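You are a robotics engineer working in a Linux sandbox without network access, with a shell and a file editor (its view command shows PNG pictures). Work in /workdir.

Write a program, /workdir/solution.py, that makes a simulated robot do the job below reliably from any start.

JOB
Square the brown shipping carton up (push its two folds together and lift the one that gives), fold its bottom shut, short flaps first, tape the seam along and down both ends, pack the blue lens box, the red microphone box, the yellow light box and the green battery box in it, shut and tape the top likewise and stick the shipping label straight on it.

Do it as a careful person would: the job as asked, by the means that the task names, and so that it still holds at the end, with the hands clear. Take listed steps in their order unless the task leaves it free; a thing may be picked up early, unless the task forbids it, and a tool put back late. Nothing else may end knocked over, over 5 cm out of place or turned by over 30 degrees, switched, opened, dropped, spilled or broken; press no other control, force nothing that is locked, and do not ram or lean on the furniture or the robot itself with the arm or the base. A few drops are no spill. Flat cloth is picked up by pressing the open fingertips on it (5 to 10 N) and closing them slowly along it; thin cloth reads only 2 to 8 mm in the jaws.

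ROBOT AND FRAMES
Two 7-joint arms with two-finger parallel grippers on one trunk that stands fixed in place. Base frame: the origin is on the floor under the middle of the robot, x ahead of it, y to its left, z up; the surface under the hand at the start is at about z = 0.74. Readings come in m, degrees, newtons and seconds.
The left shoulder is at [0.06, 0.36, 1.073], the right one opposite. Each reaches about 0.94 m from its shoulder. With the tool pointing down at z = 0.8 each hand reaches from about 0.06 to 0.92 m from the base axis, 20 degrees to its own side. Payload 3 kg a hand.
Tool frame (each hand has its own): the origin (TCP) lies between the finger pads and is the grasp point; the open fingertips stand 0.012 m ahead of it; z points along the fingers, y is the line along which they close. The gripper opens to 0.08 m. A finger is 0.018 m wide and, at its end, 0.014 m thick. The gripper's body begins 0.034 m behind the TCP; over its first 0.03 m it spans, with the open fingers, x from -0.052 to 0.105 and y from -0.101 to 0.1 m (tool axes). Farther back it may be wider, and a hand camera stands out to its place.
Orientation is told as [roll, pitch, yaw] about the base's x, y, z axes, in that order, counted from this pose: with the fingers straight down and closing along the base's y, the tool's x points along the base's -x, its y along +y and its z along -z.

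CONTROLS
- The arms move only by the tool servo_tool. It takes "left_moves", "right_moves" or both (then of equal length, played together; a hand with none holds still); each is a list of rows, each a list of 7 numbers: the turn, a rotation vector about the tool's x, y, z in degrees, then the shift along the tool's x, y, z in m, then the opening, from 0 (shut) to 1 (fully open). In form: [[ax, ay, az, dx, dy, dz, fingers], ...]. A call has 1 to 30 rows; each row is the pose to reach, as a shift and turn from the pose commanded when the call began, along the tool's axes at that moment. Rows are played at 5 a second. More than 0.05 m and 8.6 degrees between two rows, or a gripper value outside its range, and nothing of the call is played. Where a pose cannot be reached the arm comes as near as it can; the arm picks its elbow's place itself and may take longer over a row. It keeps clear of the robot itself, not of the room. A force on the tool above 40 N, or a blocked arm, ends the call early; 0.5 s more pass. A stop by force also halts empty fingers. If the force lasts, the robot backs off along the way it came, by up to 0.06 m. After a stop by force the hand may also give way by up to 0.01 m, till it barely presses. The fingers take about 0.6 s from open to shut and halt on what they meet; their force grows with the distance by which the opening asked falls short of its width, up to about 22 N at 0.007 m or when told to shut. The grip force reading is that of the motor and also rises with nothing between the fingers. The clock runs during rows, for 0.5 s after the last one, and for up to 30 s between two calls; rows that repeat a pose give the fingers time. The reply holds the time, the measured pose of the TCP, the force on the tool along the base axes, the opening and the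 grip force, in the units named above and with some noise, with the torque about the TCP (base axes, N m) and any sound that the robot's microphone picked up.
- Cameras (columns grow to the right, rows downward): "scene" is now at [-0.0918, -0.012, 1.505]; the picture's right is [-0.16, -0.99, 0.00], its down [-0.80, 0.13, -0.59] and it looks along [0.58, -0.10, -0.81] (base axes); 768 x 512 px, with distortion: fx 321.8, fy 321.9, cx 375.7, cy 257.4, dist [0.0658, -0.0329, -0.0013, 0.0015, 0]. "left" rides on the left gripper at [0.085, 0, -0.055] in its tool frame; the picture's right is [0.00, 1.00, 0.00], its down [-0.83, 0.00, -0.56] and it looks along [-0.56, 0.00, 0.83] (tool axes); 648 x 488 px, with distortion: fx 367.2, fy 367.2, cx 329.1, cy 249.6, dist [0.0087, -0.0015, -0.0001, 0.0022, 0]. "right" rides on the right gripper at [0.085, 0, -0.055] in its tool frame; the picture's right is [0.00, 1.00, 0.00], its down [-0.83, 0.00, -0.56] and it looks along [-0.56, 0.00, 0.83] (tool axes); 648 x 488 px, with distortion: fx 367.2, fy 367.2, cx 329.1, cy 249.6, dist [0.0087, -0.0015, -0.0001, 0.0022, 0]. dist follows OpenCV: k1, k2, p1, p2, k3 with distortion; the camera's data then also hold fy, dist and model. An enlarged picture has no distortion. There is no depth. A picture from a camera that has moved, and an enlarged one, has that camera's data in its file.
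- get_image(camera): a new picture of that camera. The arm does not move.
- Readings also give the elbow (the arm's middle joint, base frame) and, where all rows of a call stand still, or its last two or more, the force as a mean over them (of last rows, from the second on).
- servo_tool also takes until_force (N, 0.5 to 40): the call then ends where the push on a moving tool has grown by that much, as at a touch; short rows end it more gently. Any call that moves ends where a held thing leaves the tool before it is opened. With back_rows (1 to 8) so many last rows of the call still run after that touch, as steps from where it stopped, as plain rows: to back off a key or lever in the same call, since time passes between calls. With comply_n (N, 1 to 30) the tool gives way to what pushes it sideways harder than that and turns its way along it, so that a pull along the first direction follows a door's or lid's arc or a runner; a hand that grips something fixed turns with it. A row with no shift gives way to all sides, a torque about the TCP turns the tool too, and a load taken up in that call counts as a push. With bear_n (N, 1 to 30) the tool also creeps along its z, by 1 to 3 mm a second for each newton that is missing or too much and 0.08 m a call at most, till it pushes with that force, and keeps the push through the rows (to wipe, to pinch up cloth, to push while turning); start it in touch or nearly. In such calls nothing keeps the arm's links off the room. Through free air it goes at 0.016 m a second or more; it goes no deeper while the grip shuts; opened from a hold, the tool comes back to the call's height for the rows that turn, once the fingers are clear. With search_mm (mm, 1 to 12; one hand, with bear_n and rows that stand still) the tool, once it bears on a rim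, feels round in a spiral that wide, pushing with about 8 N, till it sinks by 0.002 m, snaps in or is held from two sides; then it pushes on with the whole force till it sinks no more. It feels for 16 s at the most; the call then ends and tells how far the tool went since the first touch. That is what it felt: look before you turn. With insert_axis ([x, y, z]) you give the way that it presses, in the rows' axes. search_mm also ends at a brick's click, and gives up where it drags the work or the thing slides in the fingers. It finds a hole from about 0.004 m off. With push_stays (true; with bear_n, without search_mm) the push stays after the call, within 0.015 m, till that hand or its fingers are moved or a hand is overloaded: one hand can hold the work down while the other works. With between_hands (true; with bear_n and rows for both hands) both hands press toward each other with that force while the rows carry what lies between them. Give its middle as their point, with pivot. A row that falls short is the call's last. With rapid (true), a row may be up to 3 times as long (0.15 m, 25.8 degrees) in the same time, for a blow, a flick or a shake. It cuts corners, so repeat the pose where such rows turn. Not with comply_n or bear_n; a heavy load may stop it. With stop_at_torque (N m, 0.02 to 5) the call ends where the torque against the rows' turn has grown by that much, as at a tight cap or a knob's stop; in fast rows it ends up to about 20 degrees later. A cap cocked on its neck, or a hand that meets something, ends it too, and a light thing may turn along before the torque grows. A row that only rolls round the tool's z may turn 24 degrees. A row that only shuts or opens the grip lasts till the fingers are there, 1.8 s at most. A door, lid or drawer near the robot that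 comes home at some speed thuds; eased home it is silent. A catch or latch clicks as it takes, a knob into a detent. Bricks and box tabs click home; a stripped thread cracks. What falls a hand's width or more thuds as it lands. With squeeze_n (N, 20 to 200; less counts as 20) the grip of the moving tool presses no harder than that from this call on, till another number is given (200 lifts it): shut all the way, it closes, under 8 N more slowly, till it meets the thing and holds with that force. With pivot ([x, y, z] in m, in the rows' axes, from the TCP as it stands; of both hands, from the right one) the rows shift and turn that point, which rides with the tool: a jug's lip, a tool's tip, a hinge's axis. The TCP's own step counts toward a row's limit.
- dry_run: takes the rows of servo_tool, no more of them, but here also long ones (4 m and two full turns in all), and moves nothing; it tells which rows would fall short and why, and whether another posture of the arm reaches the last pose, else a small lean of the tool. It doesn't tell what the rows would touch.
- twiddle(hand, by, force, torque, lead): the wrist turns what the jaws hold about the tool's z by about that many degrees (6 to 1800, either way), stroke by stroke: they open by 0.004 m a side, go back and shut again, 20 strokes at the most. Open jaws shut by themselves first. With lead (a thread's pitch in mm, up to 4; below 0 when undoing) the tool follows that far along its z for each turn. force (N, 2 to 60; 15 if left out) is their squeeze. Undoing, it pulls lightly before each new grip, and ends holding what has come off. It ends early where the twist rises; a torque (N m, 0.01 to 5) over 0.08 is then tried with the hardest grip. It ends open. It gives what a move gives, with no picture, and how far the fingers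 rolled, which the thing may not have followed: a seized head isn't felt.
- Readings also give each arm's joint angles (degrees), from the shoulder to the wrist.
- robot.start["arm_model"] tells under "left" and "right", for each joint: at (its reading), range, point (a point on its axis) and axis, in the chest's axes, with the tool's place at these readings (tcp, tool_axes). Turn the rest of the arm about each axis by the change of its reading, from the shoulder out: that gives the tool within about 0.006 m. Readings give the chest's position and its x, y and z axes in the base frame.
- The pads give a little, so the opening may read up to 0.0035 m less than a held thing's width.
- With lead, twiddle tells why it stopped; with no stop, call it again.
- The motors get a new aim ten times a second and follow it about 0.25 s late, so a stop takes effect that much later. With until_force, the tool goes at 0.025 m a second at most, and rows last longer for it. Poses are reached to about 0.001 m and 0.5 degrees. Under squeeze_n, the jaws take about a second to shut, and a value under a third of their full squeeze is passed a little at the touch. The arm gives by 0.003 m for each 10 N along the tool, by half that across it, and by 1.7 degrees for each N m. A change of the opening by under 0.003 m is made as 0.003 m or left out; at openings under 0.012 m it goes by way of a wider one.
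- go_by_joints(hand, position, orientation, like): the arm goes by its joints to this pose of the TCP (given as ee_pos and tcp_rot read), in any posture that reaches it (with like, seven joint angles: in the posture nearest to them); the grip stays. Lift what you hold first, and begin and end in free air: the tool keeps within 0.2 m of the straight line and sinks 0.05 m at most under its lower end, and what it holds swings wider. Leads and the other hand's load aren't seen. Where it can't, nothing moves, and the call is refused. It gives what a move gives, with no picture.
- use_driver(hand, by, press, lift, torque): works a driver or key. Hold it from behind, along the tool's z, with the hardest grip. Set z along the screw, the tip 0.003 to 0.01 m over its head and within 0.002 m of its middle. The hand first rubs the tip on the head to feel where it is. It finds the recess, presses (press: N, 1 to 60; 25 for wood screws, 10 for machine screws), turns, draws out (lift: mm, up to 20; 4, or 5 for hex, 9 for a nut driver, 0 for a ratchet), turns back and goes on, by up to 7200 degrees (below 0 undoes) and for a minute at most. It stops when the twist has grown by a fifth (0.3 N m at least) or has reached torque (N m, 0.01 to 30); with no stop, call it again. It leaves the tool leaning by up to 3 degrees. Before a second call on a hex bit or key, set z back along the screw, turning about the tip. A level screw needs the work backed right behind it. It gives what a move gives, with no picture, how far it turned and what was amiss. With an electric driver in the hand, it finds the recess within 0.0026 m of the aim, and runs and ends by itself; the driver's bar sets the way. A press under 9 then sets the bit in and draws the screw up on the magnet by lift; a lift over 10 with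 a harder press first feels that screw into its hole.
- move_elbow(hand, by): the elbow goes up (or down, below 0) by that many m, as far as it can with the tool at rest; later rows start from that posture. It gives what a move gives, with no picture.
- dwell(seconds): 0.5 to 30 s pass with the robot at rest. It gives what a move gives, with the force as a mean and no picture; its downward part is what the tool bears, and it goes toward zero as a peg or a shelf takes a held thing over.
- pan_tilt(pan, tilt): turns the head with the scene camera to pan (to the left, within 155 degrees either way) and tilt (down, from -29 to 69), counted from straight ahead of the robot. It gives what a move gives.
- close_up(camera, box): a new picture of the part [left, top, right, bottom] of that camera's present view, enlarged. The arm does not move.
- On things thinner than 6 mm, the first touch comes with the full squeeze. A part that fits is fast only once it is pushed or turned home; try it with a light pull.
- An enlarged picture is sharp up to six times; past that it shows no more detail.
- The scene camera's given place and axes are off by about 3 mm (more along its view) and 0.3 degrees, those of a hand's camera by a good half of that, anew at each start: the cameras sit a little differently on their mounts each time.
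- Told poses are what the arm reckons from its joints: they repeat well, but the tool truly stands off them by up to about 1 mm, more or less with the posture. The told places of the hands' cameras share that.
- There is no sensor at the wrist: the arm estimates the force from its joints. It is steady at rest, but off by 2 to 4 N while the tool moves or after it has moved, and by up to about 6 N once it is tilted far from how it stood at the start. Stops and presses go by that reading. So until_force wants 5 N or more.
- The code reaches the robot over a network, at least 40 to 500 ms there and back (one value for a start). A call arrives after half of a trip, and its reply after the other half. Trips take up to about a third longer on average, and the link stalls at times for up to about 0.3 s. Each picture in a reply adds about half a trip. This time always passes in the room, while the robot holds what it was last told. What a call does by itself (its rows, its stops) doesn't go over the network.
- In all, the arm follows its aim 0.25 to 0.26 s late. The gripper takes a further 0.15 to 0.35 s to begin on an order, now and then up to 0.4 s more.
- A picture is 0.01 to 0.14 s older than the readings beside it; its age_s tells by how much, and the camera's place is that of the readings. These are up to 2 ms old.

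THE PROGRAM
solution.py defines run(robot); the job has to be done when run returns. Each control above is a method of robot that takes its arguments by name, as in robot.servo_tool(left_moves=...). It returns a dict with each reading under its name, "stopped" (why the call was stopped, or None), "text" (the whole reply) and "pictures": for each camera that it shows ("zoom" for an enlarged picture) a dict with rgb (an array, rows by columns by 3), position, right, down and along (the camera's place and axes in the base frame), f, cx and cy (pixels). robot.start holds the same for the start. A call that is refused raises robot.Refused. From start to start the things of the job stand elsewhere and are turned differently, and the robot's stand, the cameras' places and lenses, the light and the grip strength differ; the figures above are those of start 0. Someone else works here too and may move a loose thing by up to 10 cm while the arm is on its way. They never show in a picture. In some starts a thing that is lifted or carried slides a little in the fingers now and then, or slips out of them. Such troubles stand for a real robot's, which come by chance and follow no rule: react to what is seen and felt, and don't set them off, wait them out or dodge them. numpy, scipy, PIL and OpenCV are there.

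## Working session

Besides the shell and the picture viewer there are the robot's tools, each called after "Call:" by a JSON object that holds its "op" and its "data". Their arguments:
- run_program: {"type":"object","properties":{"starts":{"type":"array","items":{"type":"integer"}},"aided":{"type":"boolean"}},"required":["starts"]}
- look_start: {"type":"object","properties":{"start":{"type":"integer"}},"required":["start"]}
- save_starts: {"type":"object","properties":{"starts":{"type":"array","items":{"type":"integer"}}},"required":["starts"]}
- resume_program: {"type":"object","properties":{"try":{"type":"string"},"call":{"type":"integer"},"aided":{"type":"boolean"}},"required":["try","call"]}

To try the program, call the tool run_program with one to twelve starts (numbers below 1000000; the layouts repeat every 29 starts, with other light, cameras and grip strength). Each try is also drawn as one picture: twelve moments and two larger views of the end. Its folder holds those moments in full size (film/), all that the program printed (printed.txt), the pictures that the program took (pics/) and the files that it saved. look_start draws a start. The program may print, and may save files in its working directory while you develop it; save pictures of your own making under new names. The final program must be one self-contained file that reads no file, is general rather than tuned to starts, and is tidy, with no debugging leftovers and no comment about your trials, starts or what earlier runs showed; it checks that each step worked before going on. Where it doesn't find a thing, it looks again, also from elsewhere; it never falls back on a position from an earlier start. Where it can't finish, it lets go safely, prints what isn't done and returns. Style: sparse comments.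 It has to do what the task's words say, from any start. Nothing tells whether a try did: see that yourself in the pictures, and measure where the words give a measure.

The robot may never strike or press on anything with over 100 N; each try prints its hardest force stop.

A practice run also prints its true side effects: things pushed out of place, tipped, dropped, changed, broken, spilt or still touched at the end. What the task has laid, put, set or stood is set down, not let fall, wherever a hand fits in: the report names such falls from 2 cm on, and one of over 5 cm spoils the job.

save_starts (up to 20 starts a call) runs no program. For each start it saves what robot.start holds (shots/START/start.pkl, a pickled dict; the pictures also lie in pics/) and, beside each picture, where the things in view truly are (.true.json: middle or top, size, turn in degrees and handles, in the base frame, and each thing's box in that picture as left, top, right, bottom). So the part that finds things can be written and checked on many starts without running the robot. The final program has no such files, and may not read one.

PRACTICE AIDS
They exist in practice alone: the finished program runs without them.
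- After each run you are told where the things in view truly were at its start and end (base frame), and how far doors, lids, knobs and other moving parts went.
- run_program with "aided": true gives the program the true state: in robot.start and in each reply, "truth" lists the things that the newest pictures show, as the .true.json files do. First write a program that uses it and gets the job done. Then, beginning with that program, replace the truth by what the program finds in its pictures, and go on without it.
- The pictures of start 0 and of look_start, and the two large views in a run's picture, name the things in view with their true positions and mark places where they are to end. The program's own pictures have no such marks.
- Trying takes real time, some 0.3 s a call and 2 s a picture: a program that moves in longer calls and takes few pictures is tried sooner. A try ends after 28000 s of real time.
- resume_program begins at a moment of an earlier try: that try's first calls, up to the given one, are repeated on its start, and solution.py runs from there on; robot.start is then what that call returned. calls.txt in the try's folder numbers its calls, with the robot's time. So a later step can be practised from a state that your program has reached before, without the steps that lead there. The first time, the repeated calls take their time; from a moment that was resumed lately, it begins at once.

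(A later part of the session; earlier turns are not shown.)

```bash
cd /workdir; cat src/b_view.py
```

```text
# Hue, its tolerance (degrees) and strength, in the plane of log(red/green) and log(green/blue).
COLOURS = {"card": (56, 18, 0.35), "red": (3, 22, 0.7), "yellow": (80, 11, 0.85), "green": (146, 35, 0.7), "blue": (238, 30, 0.62)}


class View:
    """A picture with its camera."""

    def __init__(self, picture):
        self.rgb = np.ascontiguousarray(picture["rgb"][..., :3])
        self.size = vec(*self.rgb.shape[1::-1])
        self.at = np.array(picture["position"], float)
        u, _, vt = np.linalg.svd(np.column_stack([picture["right"], picture["down"], picture["along"]]))
        self.R = u @ vt
        self.f = vec(picture["f"], picture.get("fy") or picture["f"])
        self.centre = vec(picture["cx"], picture["cy"])
        self.dist = np.zeros(5) if picture.get("dist") is None else np.array(picture["dist"], float)
        logs = np.log(cv2.GaussianBlur(self.rgb.astype(np.float32), (0, 0), 0.7) + 6)
        ratios = logs[..., :2] - logs[..., 1:]
        grey = (np.abs(ratios).max(-1) < 0.2) & (logs[..., 1] >= np.median(logs[..., 1]))
        if not grey.any():
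            grey = ~grey
        ratios -= np.median(ratios[grey], 0)
        self.hue = np.degrees(np.arctan2(ratios[..., 1], ratios[..., 0]))
        self.chroma = np.linalg.norm(ratios, axis=-1)
        self.bright = np.exp(logs[..., 1] - np.median(logs[..., 1][grey]))

    def pixels(self, points):
        c = (np.asarray(points, float) - self.at) @ self.R
        depth = np.maximum(c[..., 2], 1e-6)
        x, y = np.clip(c[..., 0] / depth, -1.6, 1.6), np.clip(c[..., 1] / depth, -1.6, 1.6)
        k1, k2, p1, p2, k3 = self.dist
        r2 = x * x + y * y
        k = 1 + r2 * (k1 + r2 * (k2 + r2 * k3))
        u = x * k + 2 * p1 * x * y + p2 * (r2 + 2 * x * x)
        v = y * k + p1 * (r2 + 2 * y * y) + 2 * p2 * x * y
        return np.stack([u, v], -1) * self.f + self.centre

    def scale(self, point):
        """Pixels per metre at a point."""
        return self.f[1] / max(0.05, (point - self.at) @ self.R[:, 2])

    def frame(self, point, radius):
        """The part of the picture round a point, for a close-up."""
        half = self.size * min(0.5, radius * self.scale(point) / self.size[1])
        middle = np.clip(self.pixels(point), half, self.size - half)
        return [*(middle - half), *(middle + half)]

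    def tint(self, colour):
        """How far each pixel has a colour, from 0 to 1."""
        if colour == "white":
            return np.clip((self.bright - 0.55) / 0.25, 0, 1) * np.clip((0.24 - self.chroma) / 0.12, 0, 1)
        hue, tolerance, strength = COLOURS[colour]
        return np.clip(2 * self.chroma / strength - 0.5, 0, 1) * (np.abs(wrapped(self.hue - hue)) < tolerance)

    def patch(self, image, points):
        return sample(image, self.pixels(points))

    def outline(self, parts, step):
        """Points on the outline of a union of convex parts, as weights on their corners, and its outward normals."""
        corners = self.pixels(np.vstack(parts))
        body = np.zeros(self.rgb.shape[:2], np.uint8)
        weights, normals, first, each = [], [], 0, np.eye(len(corners))
        for part in parts:
            hull = first + cv2.convexHull(corners[first:first + len(part)].astype(np.float32), returnPoints=False)[:, 0]
            first += len(part)
            cv2.fillConvexPoly(body, np.round(corners[hull] * 16).astype(np.int32), 1, shift=4)
            for i, j in zip(hull, np.roll(hull, -1)):
                edge = corners[j] - corners[i]
                count = round(np.linalg.norm(edge) / step)
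                for t in (np.arange(count) + 0.5) / max(1, count):
                    weights.append(each[i] * (1 - t) + each[j] * t)
                    normals.append(unit(vec(edge[1], -edge[0])))
        weights, normals = np.reshape(weights, (-1, len(corners))), np.reshape(normals, (-1, 2))
        points = self.pixels(weights @ np.vstack(parts))
        keep = ((points > 4) & (points < self.size - 5)).all(1)
        keep &= sample(body.astype(np.float32), points + 2.5 * normals) < 0.3
        return weights[keep], normals[keep]


def sample(image, pixels):
    return map_coordinates(image, [pixels[..., 1], pixels[..., 0]], order=1, mode="nearest")


def grid(spot, ahead, left, up=(0.0,)):
    """All points at these distances from a spot."""
    a, b, c = (v[..., None] for v in np.meshgrid(ahead, left, up, indexing="ij"))
    return spot.at + a * spot.ahead + b * spot.left + c * UP


def block(spot, ahead, left, up):
    return grid(spot, ahead, left, up).reshape(-1, 3)


def disc(centre, radius, up):
    return np.array([centre + radius * heading(a) + z * UP for a in range(0, 360, 15) for z in up])


def both_ways(length):
    return -length / 2, length / 2


def flat_shape(spot):
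    return [block(spot, both_ways(WALL + 2 * FLAP), both_ways(LENGTH + WIDTH + CARD), (0, 2.5 * CARD))]


def gun_shape(spot):
    return [block(spot, (-0.118, 0.017), both_ways(GUN_HANDLE), (-0.013, 0.013)),
            disc(spot.at + 0.0713 * spot.ahead + 0.027 * spot.left, 0.036, (0.024, 0.026))]


def label_shape(spot):
    return [block(spot, *map(both_ways, LABEL_SIZE), (0.0,))]


def carton_shape(box):
    ahead, across = box.ahead, heading(box.yaw + 90 + box.shear)
    parts = [np.array([level(box.at + x * ahead + y * across, z) for x in both_ways(LENGTH + 2 * CARD)
                       for y in both_ways(WIDTH + 2 * CARD) for z in (TABLE, box.at[2] - CARD / 2)])]
    sides = (across, ahead, WIDTH, LENGTH, 0), (ahead, across, LENGTH, WIDTH, CARD)
    for (out, along, span, width, drop), angles in zip(sides, (box.flaps[:2], box.flaps[2:])):
        for sign, angle in zip((1, -1), angles):
            crease = box.at + sign * out * (span + CARD) / 2 - drop * UP
            rise, face = UP * cos(angle) - sign * out * sin(angle), sign * out * cos(angle) + UP * sin(angle)
            parts.append(np.array([crease + r * rise + w * along + t * face for r in (0, FLAP) for w in both_ways(width) for t in both_ways(CARD)]))
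    return parts


@dataclass
class Model:
    """A thing's colour and convex parts; print narrower than gaps is taken for its colour."""
    colour: str
    shape: object
    area: float
    gaps: float = 0.0

    def tint(self, view, point):
        size = 2 * round(self.gaps * view.scale(point) / 2) + 1
        return cv2.morphologyEx(view.tint(self.colour).astype(np.float32), cv2.MORPH_CLOSE, np.ones((size, size), np.uint8))

    def edges(self, view, tint, spot, reach):
        """For points on the model's outline, where the colour ends, within reach pixels."""
        parts = self.shape(spot)
        weights, normals = view.outline(parts, max(3.0, 0.025 * math.sqrt(self.area) * view.scale(spot.at)))
        points = view.pixels(weights @ np.vstack(parts))
        offsets, half = np.linspace(-1.5 * reach, 1.5 * reach, 61), 10
        total = np.cumsum(sample(tint, points[:, None] + offsets[:, None] * normals[:, None]), 1)
        drop = (2 * total[:, half:-half] - total[:, :-2 * half] - total[:, 2 * half:]) / half
        offsets = offsets[half:-half] + reach / 40
        best = np.argmax(drop - 0.1 * np.abs(offsets) / reach, 1)
        found = (drop[np.arange(len(best)), best] > 0.45) & (np.abs(offsets[best]) < 0.95 * reach)
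        return weights[found], normals[found], (points + offsets[best, None] * normals)[found], len(found)

    def fit(self, views, guess):
        """The pose that lays the model's outline on the colour's edges, and the share of the outline that lies there."""
        tints, spot = [self.tint(view, guess.at) for view in views], guess
        span = 0.25 * math.sqrt(self.area) * views[0].scale(guess.at)
        for reach in np.geomspace(max(8.0, span), 4.0, 6):
            edges = [self.edges(view, tint, spot, reach) for view, tint in zip(views, tints)]
            if sum(len(e[0]) for e in edges) < 12:
                return guess, 0.0

            def misses(change):
                corners = np.vstack(self.shape(guess.changed(change)))
                gaps = [((view.pixels(w @ corners) - p) * n).sum(1) for view, (w, n, p, _) in zip(views, edges)]
                return np.concatenate(gaps + [0.01 * reach * change])

            change = least_squares(misses, spot.since(guess), loss="cauchy", f_scale=reach / 4, max_nfev=8).x
            spot = guess.changed(change)
        return spot, (np.abs(misses(change)[:-len(change)]) < 2).sum() / sum(e[3] for e in edges)

    def blobs(self, view, guess, radius):
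        """Patches of the colour round a guess that have about the thing's size, the nearest first."""
        cell, span = 0.003, np.arange(-radius, radius, 0.003)
        points = grid(guess, span, span)[:, :, 0]
        pixels = view.pixels(points)
        mask = (sample(self.tint(view, guess.at), pixels) > 0.5) & ((pixels > 0) & (pixels < view.size - 1)).all(-1)
        _, _, stats, middles = cv2.connectedComponentsWithStats(mask.astype(np.uint8))
        spots = [replace(guess, at=points[round(row), round(column)]) for size, (column, row) in zip(stats[1:, 4], middles[1:])
                 if 0.4 < size * cell ** 2 / self.area < 4]
        return sorted(spots, key=guess.apart)

    def find(self, views, guess, radius=0.2, turns=(0, 30, -30)):
        """The thing at or round a guess, or None."""
        best = self.fit(views, guess)
        if best[1] < 0.7:
            for start, angle in product(self.blobs(views[0], guess, radius + math.sqrt(self.area))[:4], turns):
                best = max(best, self.fit(views, replace(start, yaw=start.yaw + angle)), key=lambda fit: fit[1])
                if best[1] >= 0.7:
                    break
        self.score = best[1]
        return best[0] if best[1] >= 0.5 else None


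def item_model(item):
    return Model(item.colour, lambda spot: [block(spot, *map(both_ways, item.size))], item.size[0] * item.size[1], 0.016)


FLAT = Model("card", flat_shape, 0.1)
CARTON = Model("card", carton_shape, 0.06)
GUN = Model("red", gun_shape, 0.005)
LABEL = Model("white", label_shape, 0.0087, 0.012)
```

```bash
cd /workdir; cat src/d_job.py
```

```text
def diagonal(angle):
    """The distance between the two folds of the carton when it is opened by this angle."""
    return math.sqrt(LENGTH ** 2 + WIDTH ** 2 + 2 * LENGTH * WIDTH * cos(angle)) + CARD * sin(angle / 2)


def on_flap(box, out, long, angle, reach, lean, inside=False):
    """Open fingertips side by side on a flap that is folded inward by angle, reach from its crease."""
    crease = box.at + out * ((WIDTH if long else LENGTH) + CARD) / 2 - (0 if long else CARD) * UP
    along, face = UP * cos(angle) - out * sin(angle), out * cos(angle) + UP * sin(angle)
    R = leaning(out, lean)
    return crease + reach * along + (-TIP if inside else TIP) * face - 0.005 * R[:, 2], R, 1.0


def pressing(point, R, opening=1.0):
    return point - TIP * R[:, 2], R, opening


def gun_pose(box, back, height, handle):
    """The hand that holds the gun's roller back from the carton's middle, above its top, the handle raised so far."""
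    travel = -box.ahead
    along, across = travel * cos(handle) + UP * sin(handle), UP * cos(handle) - travel * sin(handle)
    roller = box.at + back * travel + (height + 0.003) * UP
    return roller + along * GUN_ROLLER[0] - across * GUN_ROLLER[1], axes(np.cross(along, across), across)


def pinching(spot):
    """The hand that holds the label by its near end, the jaws sloping down ahead."""
    R = leaning(-spot.ahead, 42, -spot.left)
    return turn(R[:, 1] * np.sign(R[2, 1]), -45) @ R


class Job:
    def __init__(self, robot):
        self.rig = Rig(robot)
        self.eyes = Eyes(self.rig)
        self.arms = self.left, self.right = self.rig.arms

    def above(self, spot, z, lean=20, span=0.19):
        """Both hands over a spot, their cameras looking in from either side."""
        return {a: (level(spot.at, z) + a.side * span * spot.left, leaning(a.side * spot.left, lean), 1.0) for a in self.arms}

    def look(self, box):
        self.rig.ready(self.above(box, box.at[2] + 0.19))
        self.box = self.eyes.carton(box)
        return self.box

    def park(self, arm):
        self.rig.go(arm, (arm.p + 0.13 * arm.side * self.box.left + 0.03 * UP,))

    def survey(self):
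        self.rig.both({a: (level(a.p, max(a.p[2], 1.1)),) for a in self.arms}, self.above(Spot(vec(0.45, 0, 0), 0), 1.15, 10, 0.4), hold=1)
        self.label, self.gun, self.flat, self.goods = self.eyes.survey()
        self.bench = Spot(level(self.label.at, TABLE) + 0.41 * self.label.left, self.label.yaw)
        self.backstop = self.eyes.backstop(self.bench)

    def on_bench(self, x, z):
        return level(self.bench.at + self.bench.ahead * (x - self.bench.at[0]) / self.bench.ahead[0], z)

    def work_place(self, rim, leftmost=0.07):
        """Where the right arm can draw the gun along the seam, clear of what stands behind."""
        at = self.on_bench(min(0.54, self.backstop - (0.21 if rim == HIGH_RIM else 0.24), self.bench.at[0]), rim)
        at[1] = np.clip(max(0.03, 0.07 - 0.55 * (at[0] - 0.38)), at[1] - 0.04, at[1] + leftmost)
        return Spot(at, 0.0)

    # Squaring up

    def slide_flat(self, flat, goal):
        def press(spot, heights):
            return {a: (level(spot.at, z) + a.side * 0.115 * spot.left, leaning(a.side * spot.left, a.side * 6), 1.0) for a, z in zip(self.arms, heights)}

        heights = TABLE + 0.0215, TABLE + 0.0255
        self.rig.both(raised(press(flat, heights), 0.03))
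        self.rig.bear(press(flat, heights), 9)
        heights = [a.p[2] for a in self.arms]
        self.rig.both(*[press(flat.toward(goal, k / 3), heights) for k in (1, 2, 3)], speed=0.08, spin=15, hold=1)
        self.rig.both(raised(press(goal, heights), 0.03), speed=0.1)

    def by_folds(self, spot, angle, push, heights, tilts, roll=0):
        """The fingertips in the carton's two folds."""
        span = math.sqrt(diagonal(angle) ** 2 - (heights[0] - heights[1]) ** 2)
        folds = [level(spot.at, TABLE + h) + a.side * span / 2 * spot.left for a, h in zip(self.arms, heights)]
        poses = {}
        for arm, fold, other, tilt in zip(self.arms, folds, folds[::-1], tilts):
            R = turn(spot.left, roll) @ leaning(arm.side * spot.left, tilt)
            poses[arm] = (fold + push * unit(other - fold) - R @ vec(-0.009, 0, TIP), R, 0.6)
        return poses

    def squeeze(self, spot):
        return (self.left.force - self.right.force) @ spot.left / 2

    def square_up(self):
        rig = self.rig
        back = np.clip(self.bench.at[0] - 0.38, 0.125, 0.15)
        goal = Spot(self.bench.at - back * self.bench.ahead + 0.005 * self.bench.left, self.bench.yaw)
        for _ in range(4):
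            rig.ready(self.above(replace(self.flat, at=self.flat.at + 0.03 * self.flat.ahead), 0.98, 10))
            flat = self.flat = self.eyes.flat(self.flat)
            if abs((flat.at - goal.at) @ goal.left) < 0.008 and flat.apart(goal) < 0.02 and abs(flat.yaw - goal.yaw) < 4:
                break
            self.slide_flat(flat, goal)
            self.flat = goal
        low, upright = (0.0015, 0.007), (0, -8)
        beside = self.by_folds(flat, 0, -0.008, low, upright)
        rig.both(raised(beside, 0.03), slack=0.03)
        rig.both(beside, speed=0.06, hold=1)
        free, push = self.squeeze(flat), 0.009
        for _ in range(3):
            rig.both(self.by_folds(flat, 0, push, low, upright), speed=0.012, hold=1)
            missing = 26 - (self.squeeze(flat) - free)
            if abs(missing) < 2.5:
                break
            push += np.clip(0.0004 * missing, -0.003, 0.003)
        rig.both(self.by_folds(flat, 0, push, (0.0215, low[1]), upright), speed=0.01)
        rig.both(self.by_folds(flat, 10, 0.010, (0.04, low[1]), upright), self.by_folds(flat, 15, 0.007, (0.06, low[1]), upright), speed=0.03)
        rig.both(self.by_folds(flat, 20, 0.005, (0.09, 0.03), (0, 0)), self.by_folds(flat, 30, 0.003, (0.13, 0.12), (10, 10)), speed=0.08, spin=20, hold=1)
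        self.stand_up(flat)

    def stand_up(self, flat):
        """Turn the opened carton bottom up in the air, fold it past square so that it springs back square, set it down."""
        def held(spot, angle, height=0.2, tilt=85, roll=90, push=0.003):
            return self.by_folds(spot, angle, push, (height, height), (tilt, tilt), roll)

        rig = self.rig
        x = min(0.56, self.bench.at[0] - 0.03, self.backstop - 0.18)
        middle = Spot(self.on_bench(min(x, self.bench.at[0] - 0.07), TABLE), flat.yaw)
        place = Spot(self.on_bench(x, TABLE), -27.0)
        rig.both(held(flat.toward(middle, 0.5), 40, 0.17, 20, 0), held(middle, 45, tilt=45, roll=0), speed=0.08, spin=20)
        rig.both(*[held(middle, 45, tilt=tilt, roll=0) for tilt in (65, 85)], speed=0.05, spin=20)
        rig.both(*[held(middle, 50, roll=roll) for roll in (30, 60, 90)], speed=0.05, spin=30)
        rig.both(*[held(middle.toward(place, max(0, angle - 80) / 56), angle, 0.2 - 0.04 * (angle - 50) / 86, push=0.002)
                   for angle in range(66, 137, 14)], speed=0.05, spin=20, hold=2)
        rig.both(held(place, 128, 0.15), held(place, 118, 0.133), speed=0.04, hold=1)
        rig.both(*[held(place, angle, 0.133, push=0.002) for angle in (100, 85, 68)], speed=0.05, hold=1)
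        rig.both(held(place, 60, 0.2), held(place, 55, 0.24))
        self.look(Box(level(place.at, HIGH_RIM), place.yaw + 54))

    # Folding

    def fold_bottom(self):
        rig, box = self.rig, self.box
        ends = {self.left: box.ahead, self.right: -box.ahead}

        def short(angle, reach, lean):
            poses = {}
            for arm, out in ends.items():
                R = leaning(out, lean * (1.3 if arm is self.left else 0.5), arm.side * box.left)
                along, face = UP * cos(angle) - out * sin(angle), out * cos(angle) + UP * sin(angle)
                finger = R @ vec(0, -0.047 * np.sign(R[:, 1] @ out), 0.005)
                poses[arm] = (box.at + out * LENGTH / 2 + reach * along + TIP * face - finger, R, 1.0)
            return poses

        def creased(gap):
            return {a: (box.at + out * (LENGTH / 2 + 0.04 - gap) - 0.022 * UP, leaning(out, 0, a.side * box.left), 1.0)
                    for a, out in ends.items()}

        rig.both(raised(short(-15, 0.06, 0), 0.1), short(-15, 0.06, 0))
        way = [short(*a) for a in ((10, 0.06, 0), (30, 0.06, 10), (45, 0.058, 20), (60, 0.052, 28), (75, 0.045, 28), (90, 0.04, 28),
                                   (105, 0.039, 28), (120, 0.038, 28), (140, 0.035, 20), (155, 0.032, 8))]
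        rig.both(*way, creased(0.012), speed=0.05, spin=25)
        rig.both(creased(0.001), speed=0.02, hold=2)
        rig.both(*way[:3:-1], speed=0.08)
        rig.both(raised(way[4], 0.1), raised(short(0, 0.06, 0), 0.1))
        box = self.look(replace(box, flaps=(0, 0, 95, 95), shear=0))
        rig.both(raised(self.long_flaps(box, -20, 0.06, 15), 0.05), self.long_flaps(box, -20, 0.06, 15))
        rig.both(*[self.long_flaps(box, angle, 0.055, 20 + angle / 5) for angle in (0, 15, 30, 45, 60, 75, 88)], speed=0.05, hold=2)
        self.leave_flaps(box)

    def long_flaps(self, box, angle, reach, lean, inside=False):
        return {a: on_flap(box, a.side * box.left, True, angle, reach, lean, inside) for a in self.arms}

    def leave_flaps(self, box):
        self.rig.both(self.long_flaps(box, 60, 0.06, 35), self.long_flaps(box, 25, 0.07, 30), speed=0.12)
        self.look(replace(box, flaps=(45, 45, 88, 88)))

    def spread_flaps(self):
        rig, box = self.rig, self.box
        inside = [self.long_flaps(box, angle, 0.06, 20, True) for angle in (8, -10, -30, -50, -70, -85)]
        rig.both(raised(inside[0], 0.08))
        rig.both(inside[0], speed=0.1)
        rig.both(*inside[1:], speed=0.06, hold=1)
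        rig.both(inside[3], self.long_flaps(box, -20, 0.075, 20, True), raised(self.long_flaps(box, -20, 0.075, 20, True), 0.05), speed=0.15)
        self.look(replace(box, flaps=(-42, -42, 0, 0)))

    def fold_top(self):
        rig, box, left, right = self.rig, self.box, self.left, self.right

        def short(angle, reach):
            return {left: on_flap(box, -box.ahead, False, angle, reach, max(0, angle / 14)),
                    right: on_flap(box, box.ahead, False, angle, reach, 20 + angle / 10)}

        def long(arm, angle, reach=0.058, lean=45):
            return on_flap(box, arm.side * box.left, True, angle, reach, lean)

        def fold_long(arm):
            p, R, g = long(arm, -55, 0.062, 50)
            rig.go(arm, (p + 0.03 * arm.side * box.left + 0.09 * UP, R, g), (p + 0.03 * arm.side * box.left + 0.02 * UP,), (p,), speed=0.15)
            rig.go(arm, *[long(arm, angle) for angle in (-35, -15, 0, 20, 40, 55)], speed=0.06, hold=1)

        halfway = self.above(Spot(box.at, box.yaw + 45), box.at[2] + 0.19, 5, 0.16)
        rig.ready(halfway, twist=15)
        rig.ready({right: raised(short(-10, 0.06), 0.08)[right]}, twist=30)
        rig.ready({left: raised(short(-10, 0.06), 0.08)[left]})
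        rig.both(short(-10, 0.06), speed=0.1)
        way = [short(*a) for a in ((10, 0.055), (30, 0.055), (50, 0.055), (70, 0.052), (90, 0.045), (103, 0.04), (112, 0.036))]
        rig.both(*way, speed=0.06, hold=1)
        rig.both(way[4], way[3], short(45, 0.06), raised(short(30, 0.06), 0.08), speed=0.15)
        hold = pressing(box.at + 0.04 * box.left - 0.006 * UP, leaning(box.left, 8))
        rig.both(halfway, {left: (hold[0] + 0.1 * UP, hold[1]), right: self.above(box, box.at[2] + 0.16, 30)[right]})
        rig.go(left, hold, speed=0.05, hold=2)
        fold_long(right)
        rig.go(left, (hold[0] + 0.09 * UP + 0.02 * box.left,), speed=0.12)
        fold_long(left)
        rig.both(*[self.long_flaps(box, angle, 0.055, 40) for angle in (72, 89)], speed=0.06, hold=2)
        self.leave_flaps(box)

    # Carrying

    def clasp(self, spot, z, push, tilt, roll=0):
        """The open fingertips of both hands on the long walls."""
        poses = {}
        for arm in self.arms:
            out, Q = arm.side * spot.left, turn(spot.left, roll)
            R, flat = Q @ leaning(out, tilt), Q @ leaning(out, 90)
            edge = vec(0.009 if tilt > 90 else -0.009, 0, 0)
            wall = level(spot.at, z) + out * (WIDTH / 2 + CARD - push)
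            poses[arm] = (wall + flat @ edge - R @ (edge + vec(0, 0, TIP)), R, 1.0)
        return poses

    def take_by_walls(self, box, z, tilt):
        self.rig.ready(raised(self.clasp(box, z, -0.04, tilt), 0.13))
        self.rig.both(self.clasp(box, z, -0.03, tilt), self.clasp(box, z, -0.01, tilt), speed=0.12)
        self.rig.both(self.clasp(box, z, 0.005, tilt), speed=0.02, hold=2)

    def carry_to(self, place):
        rig, box, tilt = self.rig, self.box, 28
        z, lift = box.at[2] - 0.042, 0.015 if box.at[2] == HIGH_RIM else 0.001
        self.take_by_walls(box, z, tilt)
        rig.both(*[self.clasp(box.toward(place, k / 4), z + lift, 0.005, tilt) for k in range(5)], speed=0.07, spin=15)
        rig.both(self.clasp(place, z, 0.005, tilt), speed=0.012, hold=1, may_stop=True)
        rig.both(self.clasp(place, z, -0.01, tilt), speed=0.04)
        rig.both(self.clasp(place, z + 0.03, -0.03, tilt), self.clasp(place, z + 0.15, -0.05, tilt))
        self.look(replace(box, at=place.at, yaw=place.yaw))

    def turn_over(self):
        rig, box, place = self.rig, self.box, self.work_place(LOW_RIM, 0.0)
        self.take_by_walls(box, HIGH_RIM - 0.054, 50)
        z = TABLE + 0.057
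        rig.both(self.clasp(box, 0.94, 0.005, 50), speed=0.08)
        rig.both(*[self.clasp(box, 0.94, 0.005, tilt) for tilt in (60, 70, 80, 90)], spin=25)
        rig.both(*[self.clasp(box, 0.94, 0.005, 90, roll) for roll in range(30, 181, 30)], spin=30)
        rig.both(self.clasp(box, 0.94, 0.005, 100, 180), self.clasp(place, 0.94, 0.005, 115, 180), speed=0.08, spin=25)
        rig.both(self.clasp(place, z + 0.012, 0.005, 115, 180), speed=0.08, hold=1)
        rig.both(self.clasp(place, z + 0.001, 0.005, 115, 180), speed=0.01, hold=2, may_stop=True)
        rig.both(self.clasp(place, z, -0.01, 115, 180), self.clasp(place, z + 0.05, -0.04, 115, 180), speed=0.08)
        rig.both(self.clasp(place, 1.02, -0.1, 115, 180), {a: (None, leaning(a.side * place.left, 40, -place.ahead)) for a in self.arms})
        self.look(Box(place.at, place.yaw))

    # Taping

    def gun_grasp(self, lift=0.0):
        return self.gun.at + lift * UP, leaning(-self.gun.ahead, 0)

    def take_gun(self):
        rig, arm = self.rig, self.right
        rig.go(arm, (level(self.gun.at, arm.p[2]), self.gun_grasp()[1], 0.6), self.gun_grasp(0.15), hold=1)
        self.gun = self.eyes.gun(self.gun)
        rig.go(arm, self.gun_grasp(0.05))
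        rig.go(arm, self.gun_grasp(), speed=0.08, hold=1)
        rig.grip(arm, 0.0)
        rig.go(arm, self.gun_grasp(0.03), speed=0.05)
        rig.go(arm, self.gun_grasp(0.3), speed=0.15)

    def return_gun(self):
        rig, arm = self.rig, self.right
        rig.go(arm, self.gun_grasp(0.33), self.gun_grasp(0.03), speed=0.15, spin=30)
        rig.go(arm, self.gun_grasp(), speed=0.04, hold=1)
        rig.grip(arm, 0.048)
        rig.go(arm, self.gun_grasp(0.25))

    def tape(self):
        rig, left, right = self.rig, self.left, self.right
        place = self.work_place(self.box.at[2])
        if self.box.apart(place) > 0.01 or abs(self.box.yaw) > 3:
            self.carry_to(place)
        self.take_gun()
        box = self.box
        top, end = box.at + 0.002 * UP, LENGTH / 2

        def roll(*points, **options):
            rig.go(right, *[gun_pose(box, *point) for point in points], hold=1, **options)

        across = pressing(top - 0.06 * box.ahead, leaning(-box.ahead, 20), 0.85)
        beside = pressing(top + 0.062 * box.left, leaning(box.left, 35))
        p, R = gun_pose(box, -end - 0.027, 0.1, 107)
        rig.move({right: [(p - 0.12 * box.left, R), (p,)], left: [(across[0] + 0.16 * UP + 0.1 * box.left + 0.04 * box.ahead,) + across[1:], ()]}, speed=0.15, spin=30)
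        rig.go(left, (across[0] + 0.13 * UP,), (across[0] + 0.07 * UP,))
        rig.bear({left: across}, 16)
        rig.heard.clear()
        roll((-end - 0.027, -0.047, 107), speed=0.08)
        roll((-end - 0.010, -0.047, 107), speed=0.02)
        roll((-end - 0.010, -0.005, 107), *[(-end - 0.011 * cos(a), 0.009 * sin(a) - 0.002, 107 - a / 11) for a in (20, 45, 70, 90)], speed=0.03)
        roll((-0.04, 0.007, 90), speed=0.04, spin=15)
        rig.go(left, (across[0] + 0.065 * UP,), (beside[0] + 0.075 * UP + 0.06 * box.left - 0.05 * box.ahead,),
               (beside[0] + 0.04 * UP + 0.02 * box.left,) + beside[1:])
        rig.bear({left: beside}, 16)
        roll((0.05, 0.007, 68), (end - 0.005, 0.007, 48), speed=0.05, spin=15)
        roll(*[(end + 0.012 * sin(a), 0.012 * cos(a) - 0.004, 46 - a / 6.4) for a in (0, 25, 50, 75, 90)],
             (end + 0.007, -0.014, 32), (end + 0.007, -0.048, 32), speed=0.03)
        for handle in (48, 55):
            roll((end - 0.003 + 0.0255 * sin(handle) - 0.0113 * cos(handle), -0.047, handle), speed=0.03, spin=15)
            if rig.hears("snap"):
                break
        roll((end + 0.03, -0.045, handle), (end + 0.025, 0.06, 65), speed=0.08)
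        rig.go(left, (left.p + 0.05 * UP,), self.above(box, box.at[2] + 0.19)[left])
        rig.go(right, gun_pose(box, 0, 0.09, 90))
        self.return_gun()
        self.look(replace(box, flaps=(90, 90, 90, 90)))

    # Packing

    def pack(self):
        self.spread_flaps()
        self.park(self.right)
        for item in ITEMS:
            self.put_in(item, self.take_item(item))
        self.look(self.box)

    def take_item(self, item):
        rig, arm = self.rig, self.left

        def grasp(spot, lift):
            camera = spot.left if item.by_ends else spot.ahead if far else -spot.ahead
            return spot.at + (item.size[2] / 2 + lift) * UP, leaning(-camera, item.lean, camera), min(1.0, (item.grip + 0.02) / 0.08)

        spot = self.goods[item.name]
        far = spot.at[0] > 0.69
        rig.ready({arm: grasp(spot, 0.2)}, {arm: grasp(spot, 0.12)}, twist=30)
        spot = self.goods[item.name] = self.eyes.item(item, spot)
        rig.go(arm, grasp(spot, 0.04))
        rig.go(arm, grasp(spot, 0.0), speed=0.08, hold=1)
        rig.grip(arm, 0.0)
        rig.go(arm, grasp(spot, 0.2)[:1], speed=0.15, slack=0.03)
        return arm.width

    def put_in(self, item, width):
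        rig, arm, box = self.rig, self.left, self.box
        ahead, left, height = item.place
        upright = leaning(-box.left, item.lean, box.left)
        over = box.at + left * box.left
        goal = level(over + ahead * box.ahead, TABLE + height)
        if not item.tip:
            over = over + ahead * box.ahead
        rig.ready({arm: (over + 0.14 * UP, upright)}, twist=35)
        rig.go(arm, (over + 0.01 * UP,), speed=0.08)
        rig.go(arm, (goal, turn(box.left, item.tip) @ upright), speed=0.04, spin=15, hold=2)
        rig.grip(arm, width + 0.012)
        rig.go(arm, (goal + 0.02 * UP,), (over + 0.02 * UP, upright), (over + 0.14 * UP,), speed=0.08, spin=25)

    # Labelling

    def take_label(self):
        rig, arm = self.rig, self.right
        rig.go(arm, (self.box.at + 0.19 * UP - 0.06 * self.box.left, pinching(self.box), 0.5),
               (self.label.at - 0.03 * self.label.ahead + 0.14 * UP,), hold=1)
        label = self.label = self.eyes.label(self.label)
        bend = label.at + (LABEL_END - LABEL_SIZE[0] / 2) * label.ahead

        def lifting(angle, opening, below=0.0):
            """The lower pad under the label's free end, which is bent up by angle."""
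            end = bend + LABEL_END * (UP * sin(angle) - label.ahead * cos(angle))
            along, across = label.ahead * cos(48) - UP * sin(48), label.ahead * sin(48) + UP * cos(48)
            return end + 0.005 * along + (opening / 2 - below) * across, pinching(label), opening / 0.08

        p, R, g = lifting(0, 0.04, 0.004)
        rig.go(arm, (p - 0.035 * label.ahead + 0.05 * UP, R, g), (p - 0.035 * label.ahead,))
        rig.go(arm, (p,), speed=0.05, hold=1)
        rig.go(arm, *[lifting(*a) for a in ((0, 0.04), (16, 0.04), (32, 0.04), (40, 0.03), (45, 0.02), (48, 0.012), (50, 0.0))], speed=0.01, hold=4)
        rig.go(arm, (arm.p + 0.012 * label.ahead + 0.035 * UP,), (arm.p + 0.025 * label.ahead + 0.135 * UP,), speed=0.05, hold=2)

    def lay_label(self, middle):
        rig, arm, box = self.rig, self.right, self.box
        far = middle + (LABEL_SIZE[0] / 2 - 0.004) * box.ahead

        def lay(back, height):
            return far - back * box.ahead + height * UP, pinching(box)

        rig.go(arm, lay(0.067, 0.15), lay(0.067, 0.12), speed=0.12, hold=4)
        rig.go(arm, lay(0.067, 0.085), lay(0.082, 0.055), lay(0.088, 0.038), speed=0.03)
        rig.go(arm, lay(0.093, 0.024), speed=0.012, hold=2)
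        rig.grip(arm, 0.012)
        rig.go(arm, lay(0.125, 0.03), lay(0.15, 0.05), speed=0.025)
        rig.go(arm, lay(0.15, 0.1))

    def stick_label(self):
        rig, arm, box = self.rig, self.right, self.box
        middle = box.at + 0.002 * UP - 0.04 * box.left - 0.03 * box.ahead
        self.park(self.left)
        self.take_label()
        self.lay_label(middle)
        R = leaning(-box.left, 0)
        rig.go(arm, (middle + 0.1 * UP, R, 1.0))
        for opening in (1.0, 0.52, 0.0):
            rig.go(arm, pressing(middle + 0.008 * UP, R, opening), speed=0.08, hold=3)
            rig.go(arm, pressing(middle - 0.003 * UP, R, opening), (None,), pressing(middle + 0.008 * UP, R, opening), speed=0.012, may_stop=True)
        rig.go(arm, (middle + 0.12 * UP,))
        self.look(box)

    def steps(self):
        return (("finding the things", self.survey), ("squaring the carton up", self.square_up),
                ("folding the bottom shut", self.fold_bottom), ("taping the bottom", self.tape),
                ("turning the carton over", self.turn_over), ("packing the goods", self.pack),
                ("folding the top shut", self.fold_top), ("taping the top", self.tape),
                ("sticking the label on", self.stick_label))


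def run(robot):
    steps = Job(robot).steps()
    for i, (_, step) in enumerate(steps):
        try:
            step()
        except Failed as why:
            print("Stopped: %s. Not done: %s." % (why, ", ".join(name for name, _ in steps[i:])))
            return
    print("The carton is packed, taped and labelled.")
```

```bash
cd /workdir; cat src/x_dbg.py; cat ds.py pe.py; cat lg.sh
```

```text
# ---- development only
import json, sys
np.set_printoptions(precision=4, suppress=True, linewidth=200)
LOG = open('log.txt', 'w'); LOOKS = open('looks.jsonl', 'w'); TR = {}; LASTPIC = []
def log(*a): print(*a, file=LOG, flush=True)
def short_name(n): return n.replace('brown shipping carton', 'C')
def summary(truth):
    out = []
    for t in truth:
        n = short_name(t['name'])
        if 'now' in t:
            if abs(t['now']) > 2.5 and n not in ('C back wall', 'C right wall'): out.append(''.join(w[0] for w in n.split()[1:]) + '=%.0f' % t['now'])
        elif 'centre' in t and 'yaw' in t:
            o = TR.get(n)
            if o is None or np.linalg.norm(np.subtract(o['centre'], t['centre'])) > 0.0025 or abs(o['yaw'] - t['yaw']) > 1.5 or abs(o['tilt'] - t['tilt']) > 1.5:
                out.append('%s%s y%.0f t%.0f' % (n.split()[-2 if 'box' in n else -1], t['centre'], t['yaw'], t['tilt']))
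            else: continue
        TR[n] = t
    return ' '.join(sorted(out))
_take = Rig.take
def take(self, reply):
    r = _take(self, reply); self.reply = reply
    f = sys._getframe(1); names = []
    while f:
        if isinstance(f.f_locals.get('self'), Job): names.append('%s:%d' % (f.f_code.co_name, f.f_lineno))
        f = f.f_back
    s = '#%s %.0fs %s ' % (getattr(self.robot, '_n', '?'), reply.get('time', 0), names[0] if names else '')
    if 'pictures' in reply and reply['pictures']: LASTPIC.append((getattr(self.robot, '_n', 0), list(reply['pictures'])))
    for a in self.arms:
        q = np.array(reply.get(a.name + '_joint angles', [0] * 7)); m = np.minimum(q - [-164, -99, -164, 6, -164, -33, -209], [164, 99, 164, 174, 164, 179, 119] - q)
        s += '%s%s F%s w%.0f %s' % (a.name[0].upper(), np.round(a.at, 3).tolist(), np.round(a.force).astype(int).tolist(), a.width * 1000, 'q%d!%d ' % (m.argmin() + 1, m.min()) if m.min() < 10 else '')
    if not reply.get('pictures') or 'time' in reply:
        log(s.replace(', ', ','), summary(reply.get('truth') or []).replace(', ', ','))
        log('   q', *[np.round(reply[a.name + '_joint angles']).astype(int).tolist() + np.round(reply[a.name + '_elbow'], 2).tolist() for a in self.arms])
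    else: summary(reply.get('truth') or [])
    for l in reply.get('text', '').split('\n'):
        if l.strip() and not l.startswith(('left_', 'right_', 'time', 'chest', 'head', 'left joints', 'right joints', 'truth', 'stops so far')) and not reply.get('pictures'): log('   >', l[:260])
    return r
Rig.take = take
def T(rig, name):
    for t in rig.reply.get('truth') or []:
        if short_name(t['name']) == name: return t
    return TR.get(name)
def note(kind, guess, found, n):
    def js(s): return None if s is None else {k: (np.asarray(v).tolist()) for k, v in s.__dict__.items()}
    print(json.dumps({'kind': kind, 'guess': js(guess), 'true': js(found), 'pics': LASTPIC[-n:]}), file=LOOKS, flush=True)
class Truth:
    def __init__(self, rig): self.rig = rig; self.scene = View(rig.robot.start['pictures']['scene']) if 'scene' in (rig.robot.start.get('pictures') or {}) else rig.picture('scene')
    def three(self, at, r):
        self.rig.picture('left'); self.rig.picture('right'); self.rig.picture('scene', self.scene.frame(at, r))
    def t_flat(self):
        t = T(self.rig, 'C')
        if not t: t = T(self.rig, 'C inside'); t = dict(t, centre=vec(*t['top']) + 0.045 * heading(t['yaw'] + 90))
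        y = t['yaw'] + 90
        return Spot(level(t['centre'], TABLE) - 0.08 * heading(y + 90), y)
    def t_gun(self):
        t = T(self.rig, 'red tape gun'); y = t['yaw']
        return Spot(level(t['centre'], GUN_HEIGHT) - 0.0335 * heading(y) - 0.0176 * heading(y + 90), y)
    def t_label(self):
        t = T(self.rig, 'shipping label'); return Spot(vec(*t['centre']), t['yaw'] + 90)
    def t_item(self, item):
        t = T(self.rig, item.name); return Spot(vec(*t['centre']), wrapped(t['yaw'], 90))
    def t_box(self, guess):
        rig = self.rig; t = T(rig, 'C'); w = T(rig, 'C back wall')
        yaw = guess.yaw + wrapped(t['yaw'] - guess.yaw, 180); at = level((vec(*t['centre']) + vec(*w['centre'])) / 2, guess.at[2])
        end = 'bottom' if guess.at[2] > 0.9 else 'top'; flaps = list(guess.flaps); a, l = heading(yaw), heading(yaw + 90)
        for side in ('front', 'back', 'left', 'right'):
            f = T(rig, 'C %s %s flap' % (side, end))
            if f: d = vec(*f['pivot']) - at; flaps[(0 if d @ l > 0 else 1) if side in ('front', 'back') else (2 if d @ a > 0 else 3)] = f['now']
        return Box(at, yaw, tuple(flaps), w['now'] - 90)
    def survey(self):
        self.scene = self.rig.picture('scene'); lab = self.t_label()
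        r = lab, self.t_gun(), self.t_flat(), {i.name: self.t_item(i) for i in ITEMS}
        self.zoom = self.rig.picture('scene', self.scene.frame(lab.at + 0.41 * lab.left - 0.08 * UP, 0.36)); note('survey', None, lab, 2)
        return r
    def backstop(self, bench):
        xs, ys = np.arange(0.13, 0.36, 0.003), np.arange(-0.2, 0.2, 0.003)
        uv = self.zoom.pixels(bench.at + xs[:, None, None] * bench.ahead + ys[None, :, None] * bench.left).astype(np.float32)
        im = cv2.remap(self.zoom.rgb, uv[..., 0], uv[..., 1], cv2.INTER_LINEAR, borderMode=cv2.BORDER_REPLICATE).astype(float) + 3
        k = np.log(im[..., 0] / im[..., 2]); m = (k - np.median(k) > 0.4).sum(1) > 2
        first = np.argmin(m); m[:first] = False
        d = xs[np.argmax(m)] - 0.025 if m.any() else 0.3; log('backstop', d); return bench.at[0] + d
    def flat(self, g): self.three(g.at, 0.22); r = self.t_flat(); note('flat', g, r, 3); log('flat', r); return r
    def carton(self, g): self.three(g.at - 0.03 * UP, 0.22); r = self.t_box(g); note('carton', g, r, 3); log('carton', r); return r
    def gun(self, g): self.rig.picture('right'); r = self.t_gun(); note('gun', g, r, 1); self.rig.picture('scene'); return r
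    def label(self, g): self.rig.picture('right'); r = self.t_label(); note('label', g, r, 1); self.rig.picture('scene'); return r
    def item(self, item, g): self.rig.picture('left'); r = self.t_item(item); note(item.colour, g, r, 1); return r

CAM_AT, CAM_ALONG = vec(0.085, 0, -0.055), unit(vec(-0.562, 0, 0.827))
def view_pose(target, along, dist, y):
    along = unit(along); y = unit(np.asarray(y, float) - np.dot(y, along) * along)
    R = axes(along, y) @ axes(CAM_ALONG, vec(0, 1, 0)).T
    return np.asarray(target) - along * dist - R @ CAM_AT, R
def swing(rig, arm, p, R, like=None):
    rpy = Rotation.from_matrix(R @ DOWN_POSE).as_euler("xyz", degrees=True)
    rig.take(rig.robot.go_by_joints(hand=arm.name, position=[float(v) for v in p], orientation=[float(v) for v in rpy], **({} if like is None else {"like": [float(v) for v in like]}))); arm.sync()

import pickle, copy
STATES = {}; JOB = []
_jinit = Job.__init__
def jinit(self, robot): JOB.append(self); _jinit(self, robot)
Job.__init__ = jinit
def dump(rig):
    if not JOB: return
    st = {k: (type(v).__name__, v.__dict__) if isinstance(v, Spot) else {n: s.__dict__ for n, s in v.items()} if k == 'goods' else v for k, v in JOB[0].__dict__.items() if isinstance(v, (Spot, float)) or k == 'goods'}
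    with open('states.pkl', 'ab') as f: pickle.dump((getattr(rig.robot, '_n', 0), [(a.p, a.R, a.g) for a in rig.arms], st), f)
_play = Rig.play
def play(self, *a): dump(self); return _play(self, *a)
Rig.play = play
def restore(robot, name, n):
    """state after log line #n"""
    job = Job(robot); f = open('/workdir/runs/%s/states.pkl' % name, 'rb')
    while True:
        k, arms, st = pickle.load(f)
        if k >= n: break
    for a, (p, R, g) in zip(job.arms, arms): a.p, a.R, a.g = p, R, g
    for k, v in st.items():
        setattr(job, k, {n: Spot(**d) for n, d in v.items()} if k == 'goods' else globals()[v[0]](**v[1]) if isinstance(v, tuple) else v)
    return job

_run = run
def run(robot):
    try: _run(robot)
    finally:
        if QUIET: robot.pan_tilt(pan=150, tilt=-25); robot.get_image(camera='scene')
QUIET = False
import json, glob, os, sys, re, pickle
for f in ('src/a_rig.py','src/b_view.py'): exec(compile(open('/workdir/'+f).read(),f,'exec'))
np.set_printoptions(precision=4, suppress=True, linewidth=200)
def load(f):
    f=f[:-4] if f.endswith('.png') else f
    d=json.load(open(f+'.json')); d['rgb']=cv2.imread(f+'.png')[...,::-1].copy(); v=View(d); v.file=f+'.png'; return v
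def obj(d):
    if d is None: return None
    return (Box if 'flaps' in d else Spot)(**{k:(np.array(v) if k=='at' else tuple(v) if k=='flaps' else v) for k,v in d.items()})
def looks(run):
    fs=[f for f in sorted(glob.glob('/workdir/runs/%s/pics/*.png'%run)) if '/000_' not in f]; out=[]; i=0
    for l in open('/workdir/runs/%s/looks.jsonl'%run):
        d=json.loads(l); files=[]
        for n,(c,) in d['pics']:
            while i<len(fs) and not fs[i].endswith(c+'.png'): i+=1
            if i<len(fs): files.append(fs[i]); i+=1
        if len(files)==len(d['pics']): out.append(dict(kind=d['kind'],guess=obj(d['guess']),true=obj(d['true']),files=files,run=run))
    return out
RUNS=[os.path.basename(os.path.dirname(f)) for f in sorted(glob.glob('/workdir/runs/*/looks.jsonl')) if open(f).readline().startswith('{"kind": "survey"')]
def ortho(v,o,ex,ey,xr,yr,res,grid=0.01):
    xs=np.arange(xr[0],xr[1],res); ys=np.arange(yr[1],yr[0],-res)
    P=np.asarray(o,float)+xs[None,:,None]*np.asarray(ex,float)+ys[:,None,None]*np.asarray(ey,float)
    uv=v.pixels(P).astype(np.float32); im=cv2.remap(v.rgb,uv[...,0],uv[...,1],cv2.INTER_LINEAR)[...,::-1].copy()
    if grid:
        for x in np.arange(np.ceil(xr[0]/grid)*grid,xr[1],grid):
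            c=int(round((x-xr[0])/res)); cv2.line(im,(c,0),(c,8),(0,255,255),1); cv2.putText(im,'%d'%round(x*1000),(c-8,20),0,0.33,(0,0,255),1)
        for y in np.arange(np.ceil(yr[0]/grid)*grid,yr[1],grid):
            c=int(round((yr[1]-y)/res)); cv2.line(im,(0,c),(im.shape[1],c) if abs(y)<1e-6 else (40,c),(0,255,255),1); cv2.putText(im,'%d'%round(y*1000),(2,c-2),0,0.38,(0,0,255),1)
    return im
"""pe.py kinds [noise_mm noise_deg]: perception errors on recorded looks"""
exec(open('/workdir/ds.py').read())
import time
from multiprocessing import Pool
kinds=sys.argv[1].split(','); nm,nd=(float(a) for a in (sys.argv[2:4] or (0,0)))
def model(k): return {'flat':FLAT,'carton':CARTON,'gun':GUN,'label':LABEL}.get(k) or item_model([i for i in ITEMS if i.colour==k][0])
def one(a):
    i,l=a; rng=np.random.default_rng(i); k=l['kind']; V=[load(f) for f in l['files'][:2]]; g=l['guess']; t=l['true']
    g=replace(g,at=level(g.at+nm/1000*heading(rng.uniform(0,360)),t.at[2]),yaw=g.yaw+nd*rng.uniform(-1,1))
    M=model(k); t0=time.time(); r=M.find(V,g); dt=time.time()-t0
    if r is None: return l,None,M.score,dt
    d=r.since(t); d[:2]=1000*(r.at-t.at)@t.ahead,1000*(r.at-t.at)@t.left
    if k=='carton': d[3]=r.shear+t.shear*SH(t)
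    return l,d,M.score,dt
SH=lambda t:1
if __name__=='__main__':
    L=[l for r in RUNS for l in looks(r) if l['kind'] in kinds]
    with Pool(2) as P: R=P.map(one,list(enumerate(L)))
    G={}
    for l,d,s,dt in R:
        t=l['true']; key=l['kind']+(' %.2f %d %d'%(t.at[2],round(t.flaps[0]/45)*45,round(t.flaps[2]/45)*45) if l['kind']=='carton' else '')
        if d is None or np.abs(d[:3]).max()>5 or s<.6: print('BAD',key,l['files'][0][14:],d,'%.2f'%s)
        if d is not None: G.setdefault(key,[]).append([s,dt,*d])
    np.set_printoptions(precision=1)
    for k,x in G.items():
        x=np.array(x); print('%-20s n%d score %.2f/%.2f t%.1f'%(k,len(x),x[:,0].min(),np.median(x[:,0]),x[:,1].max()),'mean',x[:,2:].mean(0),'sd',x[:,2:].std(0))
#!/bin/bash
# lg.sh run from to [width]
awk -v a=${2:-0} -v b=${3:-9999} '/^#/{n=substr($1,2)+0} n>=a&&n<=b' runs/$1/log.txt | grep -v "${Q:-^   q}" | grep -v ' 0s \|> taken\|times; it has\|^carton\|^flat' | sed 's/ w80//g; s/ [bflr][bt]f=\(90\|89\|-41\)//g; s/ lw=8[89]//; s/\([^0-9]\)0\.\([0-9]\)/\1.\2/g; s/ (the readings are from.*//' | cut -c1-${4:-200}
```

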